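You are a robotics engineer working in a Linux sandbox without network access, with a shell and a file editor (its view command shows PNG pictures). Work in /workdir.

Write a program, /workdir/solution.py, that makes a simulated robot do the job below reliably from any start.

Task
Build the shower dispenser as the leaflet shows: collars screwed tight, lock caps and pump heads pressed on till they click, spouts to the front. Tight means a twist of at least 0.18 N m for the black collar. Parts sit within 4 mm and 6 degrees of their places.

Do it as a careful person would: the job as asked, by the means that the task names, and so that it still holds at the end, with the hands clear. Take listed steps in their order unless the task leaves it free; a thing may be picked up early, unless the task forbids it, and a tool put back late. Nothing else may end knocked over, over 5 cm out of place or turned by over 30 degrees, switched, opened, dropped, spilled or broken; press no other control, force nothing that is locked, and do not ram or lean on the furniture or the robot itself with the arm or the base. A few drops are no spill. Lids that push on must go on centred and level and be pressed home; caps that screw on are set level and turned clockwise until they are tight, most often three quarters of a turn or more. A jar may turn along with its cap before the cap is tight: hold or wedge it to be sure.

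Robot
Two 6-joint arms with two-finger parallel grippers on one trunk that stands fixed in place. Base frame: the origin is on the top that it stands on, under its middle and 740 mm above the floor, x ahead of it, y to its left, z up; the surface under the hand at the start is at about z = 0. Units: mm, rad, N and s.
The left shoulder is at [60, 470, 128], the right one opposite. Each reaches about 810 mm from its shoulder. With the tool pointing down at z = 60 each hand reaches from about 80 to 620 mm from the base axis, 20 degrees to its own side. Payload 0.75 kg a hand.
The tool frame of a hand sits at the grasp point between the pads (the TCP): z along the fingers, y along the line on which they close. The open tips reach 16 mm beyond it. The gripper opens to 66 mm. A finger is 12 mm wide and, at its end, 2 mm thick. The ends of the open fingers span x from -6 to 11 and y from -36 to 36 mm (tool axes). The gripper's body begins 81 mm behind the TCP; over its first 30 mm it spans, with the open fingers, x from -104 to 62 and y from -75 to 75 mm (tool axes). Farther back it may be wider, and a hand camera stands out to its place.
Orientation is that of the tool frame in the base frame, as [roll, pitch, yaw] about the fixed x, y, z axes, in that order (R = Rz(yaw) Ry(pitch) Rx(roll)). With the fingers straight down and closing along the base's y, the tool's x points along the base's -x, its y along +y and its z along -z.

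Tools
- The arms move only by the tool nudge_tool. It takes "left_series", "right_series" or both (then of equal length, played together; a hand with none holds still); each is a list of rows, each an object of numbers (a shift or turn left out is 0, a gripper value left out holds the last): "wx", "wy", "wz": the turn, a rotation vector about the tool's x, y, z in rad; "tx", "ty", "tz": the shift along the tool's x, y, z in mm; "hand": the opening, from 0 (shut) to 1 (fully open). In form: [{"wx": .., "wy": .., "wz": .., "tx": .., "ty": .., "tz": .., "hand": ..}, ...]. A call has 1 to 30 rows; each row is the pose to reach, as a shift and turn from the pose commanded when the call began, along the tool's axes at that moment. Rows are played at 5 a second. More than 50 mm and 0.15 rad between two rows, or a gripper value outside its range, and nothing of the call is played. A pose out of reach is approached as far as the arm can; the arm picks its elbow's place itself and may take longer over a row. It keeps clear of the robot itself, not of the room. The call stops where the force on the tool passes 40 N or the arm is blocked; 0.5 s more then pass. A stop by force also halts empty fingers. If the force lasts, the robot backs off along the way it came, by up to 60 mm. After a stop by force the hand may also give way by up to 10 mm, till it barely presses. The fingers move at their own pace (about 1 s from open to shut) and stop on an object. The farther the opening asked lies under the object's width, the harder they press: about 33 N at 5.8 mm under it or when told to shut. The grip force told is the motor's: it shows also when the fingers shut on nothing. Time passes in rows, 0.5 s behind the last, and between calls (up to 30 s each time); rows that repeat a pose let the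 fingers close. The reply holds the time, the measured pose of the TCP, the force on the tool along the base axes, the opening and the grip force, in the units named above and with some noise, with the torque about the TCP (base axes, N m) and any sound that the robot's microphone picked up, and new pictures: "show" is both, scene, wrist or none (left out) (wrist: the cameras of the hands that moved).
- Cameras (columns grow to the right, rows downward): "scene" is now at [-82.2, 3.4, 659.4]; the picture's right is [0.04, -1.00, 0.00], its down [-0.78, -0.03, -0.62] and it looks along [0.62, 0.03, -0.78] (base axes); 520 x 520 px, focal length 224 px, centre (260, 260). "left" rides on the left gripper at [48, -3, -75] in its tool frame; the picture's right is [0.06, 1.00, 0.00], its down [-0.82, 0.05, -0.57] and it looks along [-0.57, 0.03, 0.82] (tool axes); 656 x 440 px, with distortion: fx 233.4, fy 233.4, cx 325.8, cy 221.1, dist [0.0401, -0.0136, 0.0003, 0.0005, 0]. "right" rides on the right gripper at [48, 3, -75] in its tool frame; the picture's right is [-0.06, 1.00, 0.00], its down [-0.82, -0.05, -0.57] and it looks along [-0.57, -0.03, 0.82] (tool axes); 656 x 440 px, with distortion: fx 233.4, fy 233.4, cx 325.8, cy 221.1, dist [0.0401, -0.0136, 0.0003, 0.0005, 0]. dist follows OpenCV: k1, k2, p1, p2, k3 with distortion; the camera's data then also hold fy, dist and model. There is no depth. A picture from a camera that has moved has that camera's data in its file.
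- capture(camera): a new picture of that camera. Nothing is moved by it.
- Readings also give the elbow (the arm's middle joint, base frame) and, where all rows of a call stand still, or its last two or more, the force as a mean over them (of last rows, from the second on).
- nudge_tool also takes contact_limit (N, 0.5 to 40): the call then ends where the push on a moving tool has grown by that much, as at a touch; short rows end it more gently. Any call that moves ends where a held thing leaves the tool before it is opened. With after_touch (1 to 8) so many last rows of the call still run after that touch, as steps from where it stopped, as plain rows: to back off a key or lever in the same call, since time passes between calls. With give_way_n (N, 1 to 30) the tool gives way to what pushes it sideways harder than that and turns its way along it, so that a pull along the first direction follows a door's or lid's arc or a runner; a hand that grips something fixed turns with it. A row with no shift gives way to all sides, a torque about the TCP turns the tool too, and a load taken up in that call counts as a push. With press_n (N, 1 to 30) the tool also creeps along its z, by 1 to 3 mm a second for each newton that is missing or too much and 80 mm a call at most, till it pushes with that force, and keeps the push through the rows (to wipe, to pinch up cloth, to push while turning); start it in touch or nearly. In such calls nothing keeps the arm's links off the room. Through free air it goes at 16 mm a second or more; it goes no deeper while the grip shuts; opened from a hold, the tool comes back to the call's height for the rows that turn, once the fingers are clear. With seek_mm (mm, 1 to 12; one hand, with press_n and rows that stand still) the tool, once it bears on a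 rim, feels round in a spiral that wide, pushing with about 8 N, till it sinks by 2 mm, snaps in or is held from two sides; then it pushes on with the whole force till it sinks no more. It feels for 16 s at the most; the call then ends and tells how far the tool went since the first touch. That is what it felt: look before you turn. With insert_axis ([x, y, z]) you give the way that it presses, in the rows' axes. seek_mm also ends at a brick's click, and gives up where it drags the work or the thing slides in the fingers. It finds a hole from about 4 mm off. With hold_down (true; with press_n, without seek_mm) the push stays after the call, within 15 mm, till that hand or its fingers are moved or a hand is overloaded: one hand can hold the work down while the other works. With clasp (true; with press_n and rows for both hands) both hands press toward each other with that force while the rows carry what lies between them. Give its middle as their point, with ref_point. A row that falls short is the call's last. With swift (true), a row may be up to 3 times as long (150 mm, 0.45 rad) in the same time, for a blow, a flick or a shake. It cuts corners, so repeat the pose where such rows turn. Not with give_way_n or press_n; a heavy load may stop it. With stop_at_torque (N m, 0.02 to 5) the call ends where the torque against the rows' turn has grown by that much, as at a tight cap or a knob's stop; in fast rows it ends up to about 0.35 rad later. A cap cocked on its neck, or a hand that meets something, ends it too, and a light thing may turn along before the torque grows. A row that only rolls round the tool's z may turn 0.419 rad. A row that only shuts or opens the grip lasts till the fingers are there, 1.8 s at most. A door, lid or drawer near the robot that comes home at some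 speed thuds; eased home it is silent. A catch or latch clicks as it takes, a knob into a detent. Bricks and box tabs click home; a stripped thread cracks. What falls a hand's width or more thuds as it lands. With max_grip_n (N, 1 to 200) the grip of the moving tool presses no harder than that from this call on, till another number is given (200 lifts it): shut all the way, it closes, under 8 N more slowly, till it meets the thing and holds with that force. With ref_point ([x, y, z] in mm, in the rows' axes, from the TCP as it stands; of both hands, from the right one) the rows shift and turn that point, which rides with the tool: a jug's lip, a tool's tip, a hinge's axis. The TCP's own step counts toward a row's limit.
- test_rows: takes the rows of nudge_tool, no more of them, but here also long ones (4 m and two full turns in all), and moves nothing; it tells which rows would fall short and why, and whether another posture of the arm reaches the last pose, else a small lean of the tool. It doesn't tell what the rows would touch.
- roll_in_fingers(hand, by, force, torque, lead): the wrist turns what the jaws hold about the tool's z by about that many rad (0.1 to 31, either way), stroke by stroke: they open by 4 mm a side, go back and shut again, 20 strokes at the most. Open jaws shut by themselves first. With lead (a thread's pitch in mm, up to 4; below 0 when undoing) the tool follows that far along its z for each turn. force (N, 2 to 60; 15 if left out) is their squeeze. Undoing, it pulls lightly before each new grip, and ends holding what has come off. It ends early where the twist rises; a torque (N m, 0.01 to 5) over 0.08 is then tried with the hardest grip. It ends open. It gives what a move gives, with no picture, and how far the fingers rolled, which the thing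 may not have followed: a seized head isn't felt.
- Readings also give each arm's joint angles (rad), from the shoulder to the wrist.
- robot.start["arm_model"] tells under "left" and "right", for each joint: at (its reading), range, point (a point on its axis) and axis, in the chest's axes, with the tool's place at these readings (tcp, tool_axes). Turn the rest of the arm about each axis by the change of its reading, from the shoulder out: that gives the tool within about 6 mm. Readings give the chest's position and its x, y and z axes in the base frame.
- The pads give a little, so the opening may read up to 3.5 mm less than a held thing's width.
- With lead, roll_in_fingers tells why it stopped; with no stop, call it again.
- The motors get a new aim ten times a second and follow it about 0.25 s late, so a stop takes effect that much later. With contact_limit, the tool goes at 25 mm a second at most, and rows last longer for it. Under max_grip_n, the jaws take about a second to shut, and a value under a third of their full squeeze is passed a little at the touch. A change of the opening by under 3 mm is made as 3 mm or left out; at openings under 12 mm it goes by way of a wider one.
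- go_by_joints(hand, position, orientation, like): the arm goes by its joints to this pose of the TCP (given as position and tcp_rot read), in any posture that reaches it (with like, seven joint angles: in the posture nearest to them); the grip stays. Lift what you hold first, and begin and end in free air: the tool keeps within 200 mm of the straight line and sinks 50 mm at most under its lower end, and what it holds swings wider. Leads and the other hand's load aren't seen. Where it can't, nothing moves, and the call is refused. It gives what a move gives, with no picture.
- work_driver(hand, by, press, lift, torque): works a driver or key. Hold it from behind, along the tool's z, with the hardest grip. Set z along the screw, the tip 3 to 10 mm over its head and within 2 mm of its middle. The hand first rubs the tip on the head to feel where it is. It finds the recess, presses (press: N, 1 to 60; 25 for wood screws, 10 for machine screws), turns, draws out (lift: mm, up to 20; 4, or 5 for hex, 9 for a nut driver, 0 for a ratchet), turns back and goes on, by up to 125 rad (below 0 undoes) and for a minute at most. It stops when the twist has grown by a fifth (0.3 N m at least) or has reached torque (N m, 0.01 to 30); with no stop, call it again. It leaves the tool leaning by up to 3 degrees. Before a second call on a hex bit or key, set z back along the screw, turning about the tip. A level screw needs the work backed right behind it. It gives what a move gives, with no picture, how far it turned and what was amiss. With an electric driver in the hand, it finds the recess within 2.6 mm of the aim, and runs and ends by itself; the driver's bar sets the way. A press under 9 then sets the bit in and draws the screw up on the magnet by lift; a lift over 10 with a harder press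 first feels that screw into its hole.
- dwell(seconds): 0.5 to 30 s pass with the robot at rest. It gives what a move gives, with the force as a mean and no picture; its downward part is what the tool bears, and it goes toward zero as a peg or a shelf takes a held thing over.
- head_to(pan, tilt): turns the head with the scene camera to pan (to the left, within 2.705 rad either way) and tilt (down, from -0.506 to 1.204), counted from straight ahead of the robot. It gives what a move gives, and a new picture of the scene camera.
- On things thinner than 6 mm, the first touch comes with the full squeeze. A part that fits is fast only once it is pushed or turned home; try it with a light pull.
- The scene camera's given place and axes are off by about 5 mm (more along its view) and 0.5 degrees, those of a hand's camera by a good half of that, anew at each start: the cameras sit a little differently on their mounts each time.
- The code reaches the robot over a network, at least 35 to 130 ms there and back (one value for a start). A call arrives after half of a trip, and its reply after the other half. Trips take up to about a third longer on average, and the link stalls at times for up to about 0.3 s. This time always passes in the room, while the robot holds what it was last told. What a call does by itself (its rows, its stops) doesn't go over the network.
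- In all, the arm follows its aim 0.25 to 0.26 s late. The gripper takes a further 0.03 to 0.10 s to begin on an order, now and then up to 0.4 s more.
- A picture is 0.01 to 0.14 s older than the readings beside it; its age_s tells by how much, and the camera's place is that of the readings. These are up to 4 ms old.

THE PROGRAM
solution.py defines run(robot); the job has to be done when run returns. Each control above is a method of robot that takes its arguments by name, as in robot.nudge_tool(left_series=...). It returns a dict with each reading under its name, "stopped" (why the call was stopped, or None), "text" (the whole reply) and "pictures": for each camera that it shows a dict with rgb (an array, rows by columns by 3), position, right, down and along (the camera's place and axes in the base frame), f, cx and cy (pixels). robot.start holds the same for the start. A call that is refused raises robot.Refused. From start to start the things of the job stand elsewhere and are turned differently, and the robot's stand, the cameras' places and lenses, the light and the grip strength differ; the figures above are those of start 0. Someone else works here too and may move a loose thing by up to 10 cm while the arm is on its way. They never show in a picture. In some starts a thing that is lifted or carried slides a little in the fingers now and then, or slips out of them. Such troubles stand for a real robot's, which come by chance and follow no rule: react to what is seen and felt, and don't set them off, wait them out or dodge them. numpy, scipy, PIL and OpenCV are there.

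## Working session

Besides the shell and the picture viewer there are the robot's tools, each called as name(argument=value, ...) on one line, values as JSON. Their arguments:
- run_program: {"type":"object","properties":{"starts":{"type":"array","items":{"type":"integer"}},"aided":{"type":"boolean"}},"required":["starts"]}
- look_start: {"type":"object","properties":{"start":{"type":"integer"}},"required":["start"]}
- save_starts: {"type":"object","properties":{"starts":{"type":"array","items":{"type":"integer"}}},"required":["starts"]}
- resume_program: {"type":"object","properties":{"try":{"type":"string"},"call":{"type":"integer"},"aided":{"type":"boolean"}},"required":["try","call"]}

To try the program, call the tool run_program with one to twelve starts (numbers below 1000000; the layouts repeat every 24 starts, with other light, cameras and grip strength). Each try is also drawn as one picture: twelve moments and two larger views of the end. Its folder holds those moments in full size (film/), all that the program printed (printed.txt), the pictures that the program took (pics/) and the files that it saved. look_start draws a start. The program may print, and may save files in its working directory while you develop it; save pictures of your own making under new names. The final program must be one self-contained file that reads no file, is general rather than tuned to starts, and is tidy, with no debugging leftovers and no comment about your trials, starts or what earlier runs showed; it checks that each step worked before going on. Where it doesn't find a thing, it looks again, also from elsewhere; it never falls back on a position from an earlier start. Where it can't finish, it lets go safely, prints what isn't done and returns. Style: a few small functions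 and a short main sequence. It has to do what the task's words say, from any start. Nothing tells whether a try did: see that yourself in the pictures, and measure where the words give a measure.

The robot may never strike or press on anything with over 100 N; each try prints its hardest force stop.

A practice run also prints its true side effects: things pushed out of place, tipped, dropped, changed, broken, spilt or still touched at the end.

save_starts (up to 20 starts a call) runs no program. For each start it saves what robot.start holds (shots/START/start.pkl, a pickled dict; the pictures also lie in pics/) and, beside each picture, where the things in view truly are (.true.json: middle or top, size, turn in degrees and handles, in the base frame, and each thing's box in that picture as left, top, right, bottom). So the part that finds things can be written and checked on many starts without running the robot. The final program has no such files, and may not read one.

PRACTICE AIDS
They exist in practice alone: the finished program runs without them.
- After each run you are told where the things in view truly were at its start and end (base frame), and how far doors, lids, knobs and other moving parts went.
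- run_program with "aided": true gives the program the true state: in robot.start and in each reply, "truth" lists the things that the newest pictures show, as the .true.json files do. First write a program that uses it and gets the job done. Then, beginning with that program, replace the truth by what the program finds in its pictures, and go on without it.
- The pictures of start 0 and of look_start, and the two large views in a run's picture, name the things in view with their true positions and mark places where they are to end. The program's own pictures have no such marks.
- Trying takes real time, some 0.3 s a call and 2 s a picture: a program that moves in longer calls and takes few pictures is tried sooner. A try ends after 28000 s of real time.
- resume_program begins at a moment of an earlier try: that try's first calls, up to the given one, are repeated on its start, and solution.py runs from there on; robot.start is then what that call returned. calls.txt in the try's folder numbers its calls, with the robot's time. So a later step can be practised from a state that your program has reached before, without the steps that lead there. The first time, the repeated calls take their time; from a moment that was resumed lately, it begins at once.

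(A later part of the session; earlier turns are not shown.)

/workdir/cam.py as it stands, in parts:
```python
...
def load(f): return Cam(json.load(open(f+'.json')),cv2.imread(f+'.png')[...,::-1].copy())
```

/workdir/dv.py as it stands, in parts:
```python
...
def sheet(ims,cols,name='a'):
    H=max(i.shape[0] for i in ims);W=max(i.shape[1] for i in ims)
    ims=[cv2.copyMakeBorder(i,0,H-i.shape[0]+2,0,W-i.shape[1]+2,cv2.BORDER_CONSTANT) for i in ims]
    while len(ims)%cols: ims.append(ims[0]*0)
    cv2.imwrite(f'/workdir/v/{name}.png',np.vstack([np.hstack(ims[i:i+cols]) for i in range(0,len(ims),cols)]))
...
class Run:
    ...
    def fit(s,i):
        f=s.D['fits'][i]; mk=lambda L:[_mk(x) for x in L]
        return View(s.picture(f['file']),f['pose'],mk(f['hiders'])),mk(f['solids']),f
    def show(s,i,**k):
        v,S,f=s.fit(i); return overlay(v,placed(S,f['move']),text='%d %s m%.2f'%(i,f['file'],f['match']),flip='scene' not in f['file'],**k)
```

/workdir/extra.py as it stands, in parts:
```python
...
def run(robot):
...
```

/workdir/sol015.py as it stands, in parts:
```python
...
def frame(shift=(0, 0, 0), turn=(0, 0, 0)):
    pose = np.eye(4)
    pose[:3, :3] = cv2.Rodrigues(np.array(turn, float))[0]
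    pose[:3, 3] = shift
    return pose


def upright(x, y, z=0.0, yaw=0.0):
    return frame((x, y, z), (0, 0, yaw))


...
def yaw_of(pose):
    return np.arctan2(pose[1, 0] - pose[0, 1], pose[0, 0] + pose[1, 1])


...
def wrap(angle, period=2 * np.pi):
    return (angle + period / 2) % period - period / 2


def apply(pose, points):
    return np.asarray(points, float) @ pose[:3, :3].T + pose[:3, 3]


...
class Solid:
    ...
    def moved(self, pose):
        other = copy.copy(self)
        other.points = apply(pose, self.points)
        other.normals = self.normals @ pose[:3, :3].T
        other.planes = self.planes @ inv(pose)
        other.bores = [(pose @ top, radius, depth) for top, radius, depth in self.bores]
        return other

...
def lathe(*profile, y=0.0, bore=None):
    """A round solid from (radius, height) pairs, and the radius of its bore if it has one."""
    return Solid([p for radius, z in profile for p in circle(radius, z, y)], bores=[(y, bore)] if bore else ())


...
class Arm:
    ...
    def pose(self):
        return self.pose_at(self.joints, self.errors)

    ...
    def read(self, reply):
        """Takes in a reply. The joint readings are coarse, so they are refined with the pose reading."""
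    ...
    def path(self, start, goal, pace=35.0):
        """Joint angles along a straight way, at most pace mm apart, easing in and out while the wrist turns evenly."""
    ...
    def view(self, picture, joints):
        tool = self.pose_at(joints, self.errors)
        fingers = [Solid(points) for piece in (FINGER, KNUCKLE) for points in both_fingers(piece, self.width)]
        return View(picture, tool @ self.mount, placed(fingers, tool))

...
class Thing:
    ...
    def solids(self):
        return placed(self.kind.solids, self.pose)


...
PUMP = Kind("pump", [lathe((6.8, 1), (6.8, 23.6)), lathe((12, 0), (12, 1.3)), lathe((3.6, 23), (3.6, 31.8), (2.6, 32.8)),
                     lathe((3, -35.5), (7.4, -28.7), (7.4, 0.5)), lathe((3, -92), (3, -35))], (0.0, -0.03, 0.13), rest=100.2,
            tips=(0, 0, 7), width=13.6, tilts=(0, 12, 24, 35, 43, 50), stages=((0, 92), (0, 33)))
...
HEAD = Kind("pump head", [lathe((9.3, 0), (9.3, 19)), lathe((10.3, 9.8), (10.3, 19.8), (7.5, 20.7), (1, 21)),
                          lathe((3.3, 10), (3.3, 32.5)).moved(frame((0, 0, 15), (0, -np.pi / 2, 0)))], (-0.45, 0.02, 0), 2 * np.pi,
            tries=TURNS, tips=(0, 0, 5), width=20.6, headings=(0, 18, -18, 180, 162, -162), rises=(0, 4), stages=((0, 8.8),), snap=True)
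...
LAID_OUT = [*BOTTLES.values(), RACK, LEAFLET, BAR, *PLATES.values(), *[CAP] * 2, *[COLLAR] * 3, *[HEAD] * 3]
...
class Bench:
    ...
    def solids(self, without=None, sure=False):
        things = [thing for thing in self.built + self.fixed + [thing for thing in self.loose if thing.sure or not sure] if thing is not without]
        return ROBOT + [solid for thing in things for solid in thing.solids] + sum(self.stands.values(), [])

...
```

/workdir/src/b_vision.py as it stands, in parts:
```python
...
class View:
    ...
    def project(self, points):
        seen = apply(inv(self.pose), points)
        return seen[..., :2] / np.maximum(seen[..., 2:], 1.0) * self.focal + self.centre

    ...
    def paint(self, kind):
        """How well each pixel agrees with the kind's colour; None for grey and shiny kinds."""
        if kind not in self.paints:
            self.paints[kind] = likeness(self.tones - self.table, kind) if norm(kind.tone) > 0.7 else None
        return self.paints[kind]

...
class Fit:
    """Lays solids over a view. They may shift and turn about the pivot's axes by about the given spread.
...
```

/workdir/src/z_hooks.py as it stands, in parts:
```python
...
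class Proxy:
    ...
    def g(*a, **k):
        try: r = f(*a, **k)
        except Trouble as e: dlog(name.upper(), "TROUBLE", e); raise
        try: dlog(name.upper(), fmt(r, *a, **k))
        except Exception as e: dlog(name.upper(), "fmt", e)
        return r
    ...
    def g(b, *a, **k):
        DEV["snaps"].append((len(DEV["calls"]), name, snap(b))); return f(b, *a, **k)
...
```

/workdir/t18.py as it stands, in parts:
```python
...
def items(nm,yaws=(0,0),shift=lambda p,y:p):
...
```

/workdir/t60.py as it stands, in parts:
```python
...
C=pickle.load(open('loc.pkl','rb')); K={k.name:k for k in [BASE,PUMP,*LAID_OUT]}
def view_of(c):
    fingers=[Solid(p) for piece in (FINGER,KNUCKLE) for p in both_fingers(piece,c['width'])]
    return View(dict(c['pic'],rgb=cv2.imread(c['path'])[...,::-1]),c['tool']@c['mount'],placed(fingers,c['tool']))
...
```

View /workdir/v/a.png

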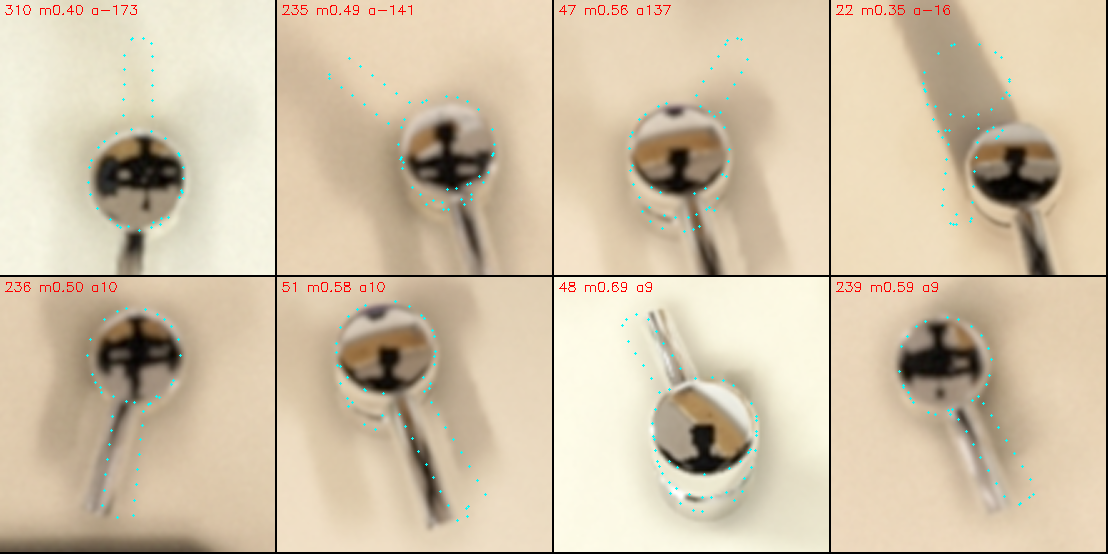

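```bash
cd /workdir && export OMP_NUM_THREADS=1 OPENBLAS_NUM_THREADS=1 && sed -n 24,60p dv.py; for s in 1 2 5 13; do ./lg 015_start$s "TAKE pump head (l|r)|INSPECT pump head" 0 99999 14 110; done; grep -A12 "TAKE pump head r" runs/015_start13/dev.txt | grep "in_hand" | cut -c1-130 | head -12
```

```text
def _mk(x):
    o=Solid(); o.points,o.planes,o.edges,o.normals=x[0].astype(float),x[1].astype(float),x[2],x[3].astype(float); o.bores=x[4] if len(x)>4 else []; return o
class Fake:
    def __init__(s,start): s.start=start
    def nudge_tool(s,**k): return s.rep
class Run:
    def __init__(s,name):
        s.dir=glob.glob(f'/workdir/runs/{name}')[0]; s.D=pickle.load(open(s.dir+'/dev.pkl','rb')); s.P={}; s.rep={}
        for c in('left','right','scene'):
            fs=sorted(glob.glob(f'{s.dir}/pics/*_{c}.png'),key=lambda f:int(os.path.basename(f).split('_')[0]))
            rs=[r for r in [s.D['start']]+[x[2] for x in s.D['calls']] if c in r['pictures']]
            if len(fs)!=len(rs): print('count differs',c,len(fs),len(rs))
            for f,r in zip(fs,rs): s.P[r['pictures'][c]['file']]=(f,r['pictures'][c]); s.rep[r['pictures'][c]['file']]=r
    def picture(s,file): f,d=s.P[file]; return dict(d,rgb=cv2.imread(f)[...,::-1])
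    def reply(s,file): return dict(s.rep[file],pictures={file.split('_')[1]:s.picture(file)})
    def fit(s,i):
        f=s.D['fits'][i]; mk=lambda L:[_mk(x) for x in L]
        return View(s.picture(f['file']),f['pose'],mk(f['hiders'])),mk(f['solids']),f
    def show(s,i,**k):
        v,S,f=s.fit(i); return overlay(v,placed(S,f['move']),text='%d %s m%.2f'%(i,f['file'],f['match']),flip='scene' not in f['file'],**k)
[1521 2339] TAKE pump head left tilt 0 cost 1.3 w 19.5
[955 1705] TAKE pump head right tilt 12 cost 0.8 w 19.4
[979 1742] INSPECT pump head (-1.5 80.2 136.3 | -0.2 -0.4 -0.4)
[994 1784] TAKE pump head right tilt 0 cost 0.4 w 19.4
[1012 1814] INSPECT pump head (0.4 0.1 137.1 | -0.1 0.1 -2.1)
[1027 1849] TAKE pump head right tilt 12 cost 2.3 w 19.4
[1046 1884] INSPECT pump head (-0.5 -81.0 135.7 | 0.3 -0.2 -1.1)
[1029 1827] TAKE pump head right tilt 12 cost 1.8 w 19.2
[1048 1857] INSPECT pump head (-1.2 -80.0 134.9 | 0.0 -0.4 -1.9)
[885 1562] TAKE pump head right tilt 12 cost 3.5 w 18.9
[910 1601] INSPECT pump head (-0.5 81.4 136.4 | 0.1 -0.5 -1.0)
[927 1637] TAKE pump head right tilt 0 cost 0.6 w 19.5
[949 1672] INSPECT pump head (-0.4 1.5 135.6 | -0.2 -0.6 -3.6)
[962 1713] TAKE pump head right tilt 0 cost 1.0 w 19.1
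[987 1752] INSPECT pump head (-0.5 -79.9 135.2 | -0.2 -0.0 -1.6)
[888 1572]    fit 391 in_hand<line_up 888_right [-1.31  0.01  0.07 -0.   -0.06  0.31] m 0.45 n 122 f 1.00
[888 1572]    fit 392 in_hand<line_up 888_right [-2.78  0.05  1.39  0.01  3.27  1.43] m 0.54 n 125 f 1.00
[893 1578]    fit 395 in_hand<line_up 893_right [-1.28  0.01  1.45 -0.01  0.04 -0.39] m 0.60 n 134 f 1.00
[893 1578]    fit 396 in_hand<line_up 893_right [-1.81 -0.06  2.01  0.    0.69 -0.89] m 0.68 n 132 f 1.00
[898 1584]    fit 399 in_hand<line_up 898_right [-0.35 -0.03  0.33 -0.01  0.17 -0.42] m 0.65 n 134 f 1.00
[898 1584]    fit 400 in_hand<line_up 898_right [-0.57 -0.05  0.47  0.    0.67 -0.75] m 0.72 n 133 f 1.00
[930 1646]    fit 415 in_hand<line_up 930_right [-0.66  0.02  1.02  0.    0.15  0.51] m 0.61 n 122 f 1.00
[930 1646]    fit 416 in_hand<line_up 930_right [-1.55 -0.06  0.74  0.    5.53  0.85] m 0.71 n 125 f 1.00
[935 1653]    fit 419 in_hand<line_up 935_right [-0.05 -0.07  0.08  0.    0.1   0.02] m 0.64 n 126 f 1.00
[935 1653]    fit 420 in_hand<line_up 935_right [-0.07 -0.06  0.08  0.    0.36  0.1 ] m 0.63 n 124 f 1.00
[964 1721]    fit 433 in_hand<line_up 964_right [-0.69 -0.02 -0.51  0.    0.13  0.92] m 0.54 n 118 f 1.00
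[964 1721]    fit 434 in_hand<line_up 964_right [-1.26 -0.08  0.21  0.01  3.04  1.23] m 0.61 n 123 f 1.00
```

```bash
cd /workdir && export OMP_NUM_THREADS=1 OPENBLAS_NUM_THREADS=1 && cat > t63.py <<'E'
from dv import *
ims=[]
for s in (2,5,13):
    R=Run('015_start%d'%s); last=None
    for i,f in enumerate(R.D['fits']):
        if f['who'].startswith('in_hand') and len(f['solids'])==3 and abs(np.ptp(f['solids'][0][0],axis=0).max()-19)<1.5: last=i
        if f['who'].startswith('inspect') and last and len(f['solids'])==3:
            ims.append(R.show(last,scale=1.7,crop=(150,170),spacing=7)); ims.append(R.show(i,scale=2.55,crop=(100,113),spacing=7)); last=None
sheet(ims[:12],4)
E
python3 t63.py
```

```text
(no output)
```

View /workdir/v/a.png

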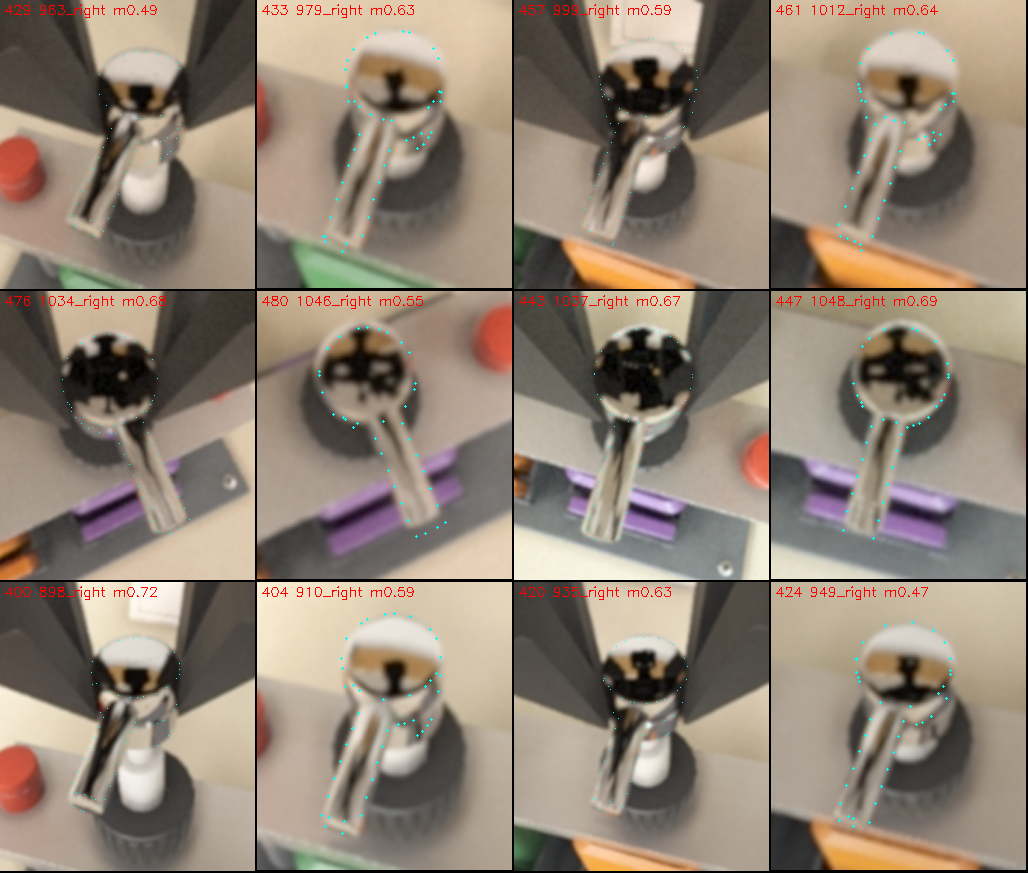

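```bash
cd /workdir && export OMP_NUM_THREADS=1 OPENBLAS_NUM_THREADS=1 && cat > t64.py <<'E'
from t60 import *
R=pickle.load(open('l1.pkl','rb')); H=[r for r in R if r['kind']=='pump head' and not r['neg']]
def spout(view,pose,z=16,k=6,w=3):
    yaws=np.radians(np.arange(0,360,1.5)); across=np.arange(-7,7.1,.5)
    strip=np.array([[(x,y,z) for y in across] for x in np.arange(-30,-13,1.5)])
    px=np.array([view.project(apply(upright(*pose[:3,3],a),strip)) for a in yaws])
    prof=cv2.remap(view.rgb,px.reshape(-1,len(across),2).astype(np.float32),None,cv2.INTER_LINEAR).reshape(*px.shape[:3],3).mean(1)
    e=norm(prof[:,2:]-prof[:,:-2],axis=2); e=e/(e+k*view.grain); c=np.abs(across[1:-1])
    sc=e[:,c<=w].mean(1)-e[:,c>w+1].mean(1); i=sc.argmax()
    return yaws[i],sc[i],sc[np.abs(wrap(yaws-yaws[i]))>.4].max()
V=[view_of(C[r['i']]) for r in H]
for z,k,w in((16,6,3),(16,12,3),(15,6,3),(16,3,3),(16,6,2.5)):
    o=[(spout(v,r['p'],z,k,w),r) for v,r in zip(V,H)]
    print(z,k,w,' '.join('%d'%round(57.3*wrap(a-yaw_of(r['T']))) for (a,s,t),r in o),'min s %.2f min margin %.2f'%(np.sort([s for (a,s,t),r in o])[1],np.sort([s-t for (a,s,t),r in o])[1]))
N=[r for r in R if r['kind']=='pump head' and r['neg'] and r['p'] is not None]
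print(np.round(sorted([spout(view_of(C[r['i']]),r['p'])[1] for r in N])[::-1],2)); print(np.round([spout(v,r['p'])[1] for v,r in zip(V,H)],2))
E
python3 t64.py
```

```text
16 6 3 170 1 -1 0 0 -2 1 -1 -1 -1 -2 -1 -1 -2 -4 -4 -4 2 1 -3 2 0 2 84 0 1 3 min s 0.23 min margin 0.04
16 12 3 170 1 -1 0 0 -2 1 -1 -1 -1 -2 -1 -1 -2 -4 -4 -4 2 1 -3 2 0 2 -2 0 1 3 min s 0.21 min margin 0.04
15 6 3 169 -2 2 -1 0 0 1 1 -1 -1 -1 -1 -1 1 -4 -4 1 2 1 -3 2 0 2 3 0 0 3 min s 0.23 min margin 0.03
16 3 3 170 1 -1 74 78 -2 -126 4 -1 -1 98 97 173 -2 -4 -131 -136 2 1 -3 2 0 2 84 94 1 3 min s 0.22 min margin 0.01
16 6 2.5 170 2 1 0 -3 -2 3 -1 -1 -1 -2 -1 -1 -1 -4 -4 -4 2 2 -1 0 0 2 84 0 1 3 min s 0.23 min margin 0.04
[0.48 0.48 0.45 0.43 0.42 0.39 0.39 0.37 0.37 0.35 0.35 0.3  0.3  0.29 0.29 0.28 0.27 0.25 0.24 0.18 0.18 0.14 0.13 0.13 0.12 0.12 0.09]
[0.33 0.39 0.26 0.34 0.34 0.48 0.28 0.35 0.39 0.43 0.23 0.25 0.47 0.44 0.4  0.43 0.36 0.28 0.35 0.32 0.35 0.35 0.43 0.24 0.23 0.39 0.4 ]
```

```bash
cd /workdir && export OMP_NUM_THREADS=1 OPENBLAS_NUM_THREADS=1 && cat > t64.py <<'E'
from t60 import *
R=pickle.load(open('l1.pkl','rb')); H=[r for r in R if r['kind']=='pump head' and not r['neg']]
def spout(view,pose,z=15.5,k=12,w=3,mode=0):
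    yaws=np.radians(np.arange(0,360,1.5)); across=np.arange(-7,7.1,.5)
    strip=np.array([[(x,y,z) for y in across] for x in np.arange(-31,-13,1.5)])
    px=np.array([view.project(apply(upright(*pose[:3,3],a),strip)) for a in yaws])
    prof=cv2.remap(view.rgb,px.reshape(-1,len(across),2).astype(np.float32),None,cv2.INTER_LINEAR).reshape(len(yaws),3,4,len(across),3).mean(2)
    e=norm(prof[:,:,2:]-prof[:,:,:-2],axis=3); e=e/(e+k*view.grain); c=across[1:-1]
    if mode==0: sc=(e[...,abs(c)<=w].mean(2)-e[...,abs(c)>w+1].mean(2)).min(1)
    if mode==1: sc=(np.minimum(e[...,(c>0)&(c<=w)].mean(2),e[...,(c<0)&(c>=-w)].mean(2))-e[...,abs(c)>w+1].mean(2)).min(1)
    if mode==2: sc=(np.minimum(e[...,(c>0)&(c<=w)].mean(2),e[...,(c<0)&(c>=-w)].mean(2))-e[...,abs(c)>w+1].mean(2)).mean(1)
    i=sc.argmax()
    return yaws[i],sc[i],sc[np.abs(wrap(yaws-yaws[i]))>.4].max()
V=[view_of(C[r['i']]) for r in H]
N=[(view_of(C[r['i']]),r) for r in R if r['kind']=='pump head' and r['neg'] and r['p'] is not None]
for k,m in((12,0),(12,1),(12,2),(25,0),(25,1),(25,2),(6,1)):
    o=[(spout(v,r['p'],15.5,k,3,m),r) for v,r in zip(V,H)][1:]
    print(k,m,' '.join('%d'%round(57.3*wrap(a-yaw_of(r['T']))) for (a,s,t),r in o),'s',np.sort([s for (a,s,t),r in o])[:3],'ratio',np.sort([t/s for (a,s,t),r in o])[-3:],'neg',np.sort([spout(v,r['p'],15.5,k,3,m)[1] for v,r in N])[-4:])
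E
python3 t64.py
cat > t65.py <<'E'
from t60 import *
HEAD.solids[2]=lathe((float(sys.argv[2]), 10), (float(sys.argv[2]), 32.5)).moved(frame((0, 0, 15.7), (0, -np.pi / 2, 0)))
cv2.setNumThreads(1)
R=Pool(2).map(one,[(i,None) for i,c in enumerate(C) if c['kind']=='pump head'],1)
print(' '.join('%d'%r.get('a',999) for r in R if not r['neg']), np.round([r['m'] for r in R if not r['neg']],2))
E
python3 t65.py x 2.3; python3 t65.py x 1.8
```

```text
12 0 -1 1 -3 0 -2 0 -1 -2 -1 -1 1 -1 1 1 1 1 1 1 -1 0 2 -1 -2 0 1 3 s [0.12 0.14 0.14] ratio [0.61 0.65 0.65] neg [0.27 0.29 0.34 0.36]
12 1 -1 -1 -1 0 0 1 1 -1 -1 1 -1 -1 1 1 -1 1 2 -1 0 0 2 0 0 0 1 1 s [0.1  0.1  0.11] ratio [0.46 0.52 0.71] neg [0.17 0.19 0.19 0.34]
12 2 -1 -1 0 0 0 1 1 1 -1 1 -1 -1 1 -1 -1 -1 2 1 0 0 2 0 -2 0 1 3 s [0.17 0.18 0.2 ] ratio [0.46 0.48 0.63] neg [0.25 0.27 0.33 0.38]
25 0 -1 1 -3 0 -2 0 -2 -2 -2 -1 1 -1 1 1 1 1 1 1 0 0 2 -1 -2 0 1 3 s [0.08 0.1  0.1 ] ratio [0.46 0.49 0.52] neg [0.2  0.21 0.23 0.25]
25 1 -1 -1 -1 0 0 1 1 -1 -1 1 -1 -1 1 1 -1 1 2 -1 0 0 2 0 0 0 1 3 s [0.07 0.07 0.08] ratio [0.35 0.38 0.58] neg [0.11 0.12 0.12 0.23]
25 2 -1 -1 0 0 0 1 1 1 -1 1 -1 -1 1 -1 -1 -1 2 1 0 0 2 0 -2 0 1 3 s [0.13 0.14 0.17] ratio [0.29 0.29 0.45] neg [0.17 0.18 0.24 0.26]
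6 1 -1 -1 -1 0 0 1 1 -1 1 1 -1 -1 1 1 -1 1 2 -1 0 0 2 0 84 0 1 1 s [0.13 0.13 0.13] ratio [0.67 0.76 0.97] neg [0.24 0.25 0.27 0.43]
-1 1 -1 -2 1 150 2 135 0 147 2 0 0 -1 -2 -2 -2 2 1 -3 -2 0 7 5 2 2 0 [0.59 0.64 0.69 0.57 0.71 0.56 0.7  0.51 0.56 0.55 0.67 0.68 0.59 0.53 0.58 0.55 0.58 0.55 0.52 0.61 0.54 0.47 0.44 0.51 0.67 0.45 0.54]
-14 2 -2 -1 -1 148 3 0 0 -140 0 -1 1 -1 -1 3 3 0 -1 -1 -1 -4 6 -3 -3 3 2 [0.35 0.56 0.61 0.69 0.74 0.57 0.77 0.56 0.5  0.54 0.63 0.68 0.53 0.66 0.51 0.47 0.51 0.48 0.53 0.58 0.5  0.48 0.47 0.52 0.58 0.52 0.51]
```

```bash
cd /workdir && export OMP_NUM_THREADS=1 OPENBLAS_NUM_THREADS=1 && cat > t66.py <<'E'
from dv import *
import collections
from multiprocessing import Pool
def one(run):
    R=Run(os.path.basename(run)); out=[]
    L=open(run+'/dev.txt').read().splitlines()
    for j,l in enumerate(L):
        if ' inspect<' in l and 'fit' in l and 'register' not in l and j+1<len(L) and 'INSPECT' in L[j+1]:
            i=int(l.split('fit')[1].split()[0]); name=L[j+1].split('INSPECT ')[1]
            K=[k for k in [PUMP,*LAID_OUT] if k.name+' (' in name or 'the '+k.name+' is' in name]
            if not K: continue
            v,S,f=R.fit(i); g=Fit(v,S,f['pivot'],f['spread'],[],v.paint(K[0]))
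            out.append((K[0].name.split()[-1],round(g.match,2),round(float(g.fill),2),g.count,run.split('start')[1],i))
    return out
A=sum(Pool(2).map(one,sorted(glob.glob('runs/015_*')),1),[]); G=collections.defaultdict(list)
for a in A: G[a[0]].append(a[1:])
for k,L in G.items(): print(k,len(L),'\n  m',sorted(L)[:3],'\n  f',sorted(L,key=lambda x:x[1])[:3],'\n  n',sorted(x[2] for x in L)[:3])
E
python3 t66.py
```

```text
bottle 29 
  m [(0.81, 0.72, 128, '1', 30), (0.82, 0.6, 147, '1', 66), (0.82, 0.84, 158, '14', 64)] 
  f [(0.89, 0.59, 155, '5', 67), (0.82, 0.6, 147, '1', 66), (0.86, 0.62, 132, '1', 48)] 
  n [127, 128, 131]
plate 25 
  m [(0.56, 0.63, 93, '1', 126), (0.57, 0.66, 93, '1', 98), (0.58, 0.73, 91, '13', 143)] 
  f [(0.56, 0.63, 93, '1', 126), (0.57, 0.66, 93, '1', 98), (0.62, 0.69, 91, '4', 131)] 
  n [88, 88, 88]
bar 8 
  m [(0.83, 1.0, 440, '5', 218), (0.87, 1.0, 433, '3', 151), (0.89, 1.0, 449, '14', 177)] 
  f [(0.9, 1.0, 429, '1', 209), (0.94, 1.0, 463, '13', 169), (0.89, 1.0, 449, '14', 177)] 
  n [421, 429, 433]
cap 16 
  m [(0.87, 0.88, 23, '1', 229), (0.88, 0.84, 25, '5', 232), (0.89, 0.9, 27, '13', 185)] 
  f [(0.88, 0.84, 25, '5', 232), (1.0, 0.86, 34, '13', 202), (1.0, 0.87, 28, '3', 171)] 
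  n [22, 23, 24]
pump 24 
  m [(0.72, 1.0, 129, '19', 247), (0.73, 1.0, 132, '1', 269), (0.74, 1.0, 101, '13', 229)] 
  f [(0.73, 1.0, 132, '1', 269), (0.78, 1.0, 100, '1', 294), (0.81, 1.0, 95, '1', 317)] 
  n [74, 82, 83]
collar 40 
  m [(0.29, 0.6, 105, '19', 546), (0.56, 0.91, 105, '1', 595), (0.57, 0.54, 129, '5', 349)] 
  f [(0.57, 0.54, 129, '5', 349), (0.29, 0.6, 105, '19', 546), (0.67, 0.75, 126, '5', 392)] 
  n [98, 99, 100]
head 7 
  m [(0.47, 1.0, 99, '13', 424), (0.54, 1.0, 85, '2', 480), (0.59, 1.0, 111, '13', 404)] 
  f [(0.59, 1.0, 111, '13', 404), (0.47, 1.0, 99, '13', 424), (0.62, 1.0, 97, '13', 446)] 
  n [83, 85, 97]
```

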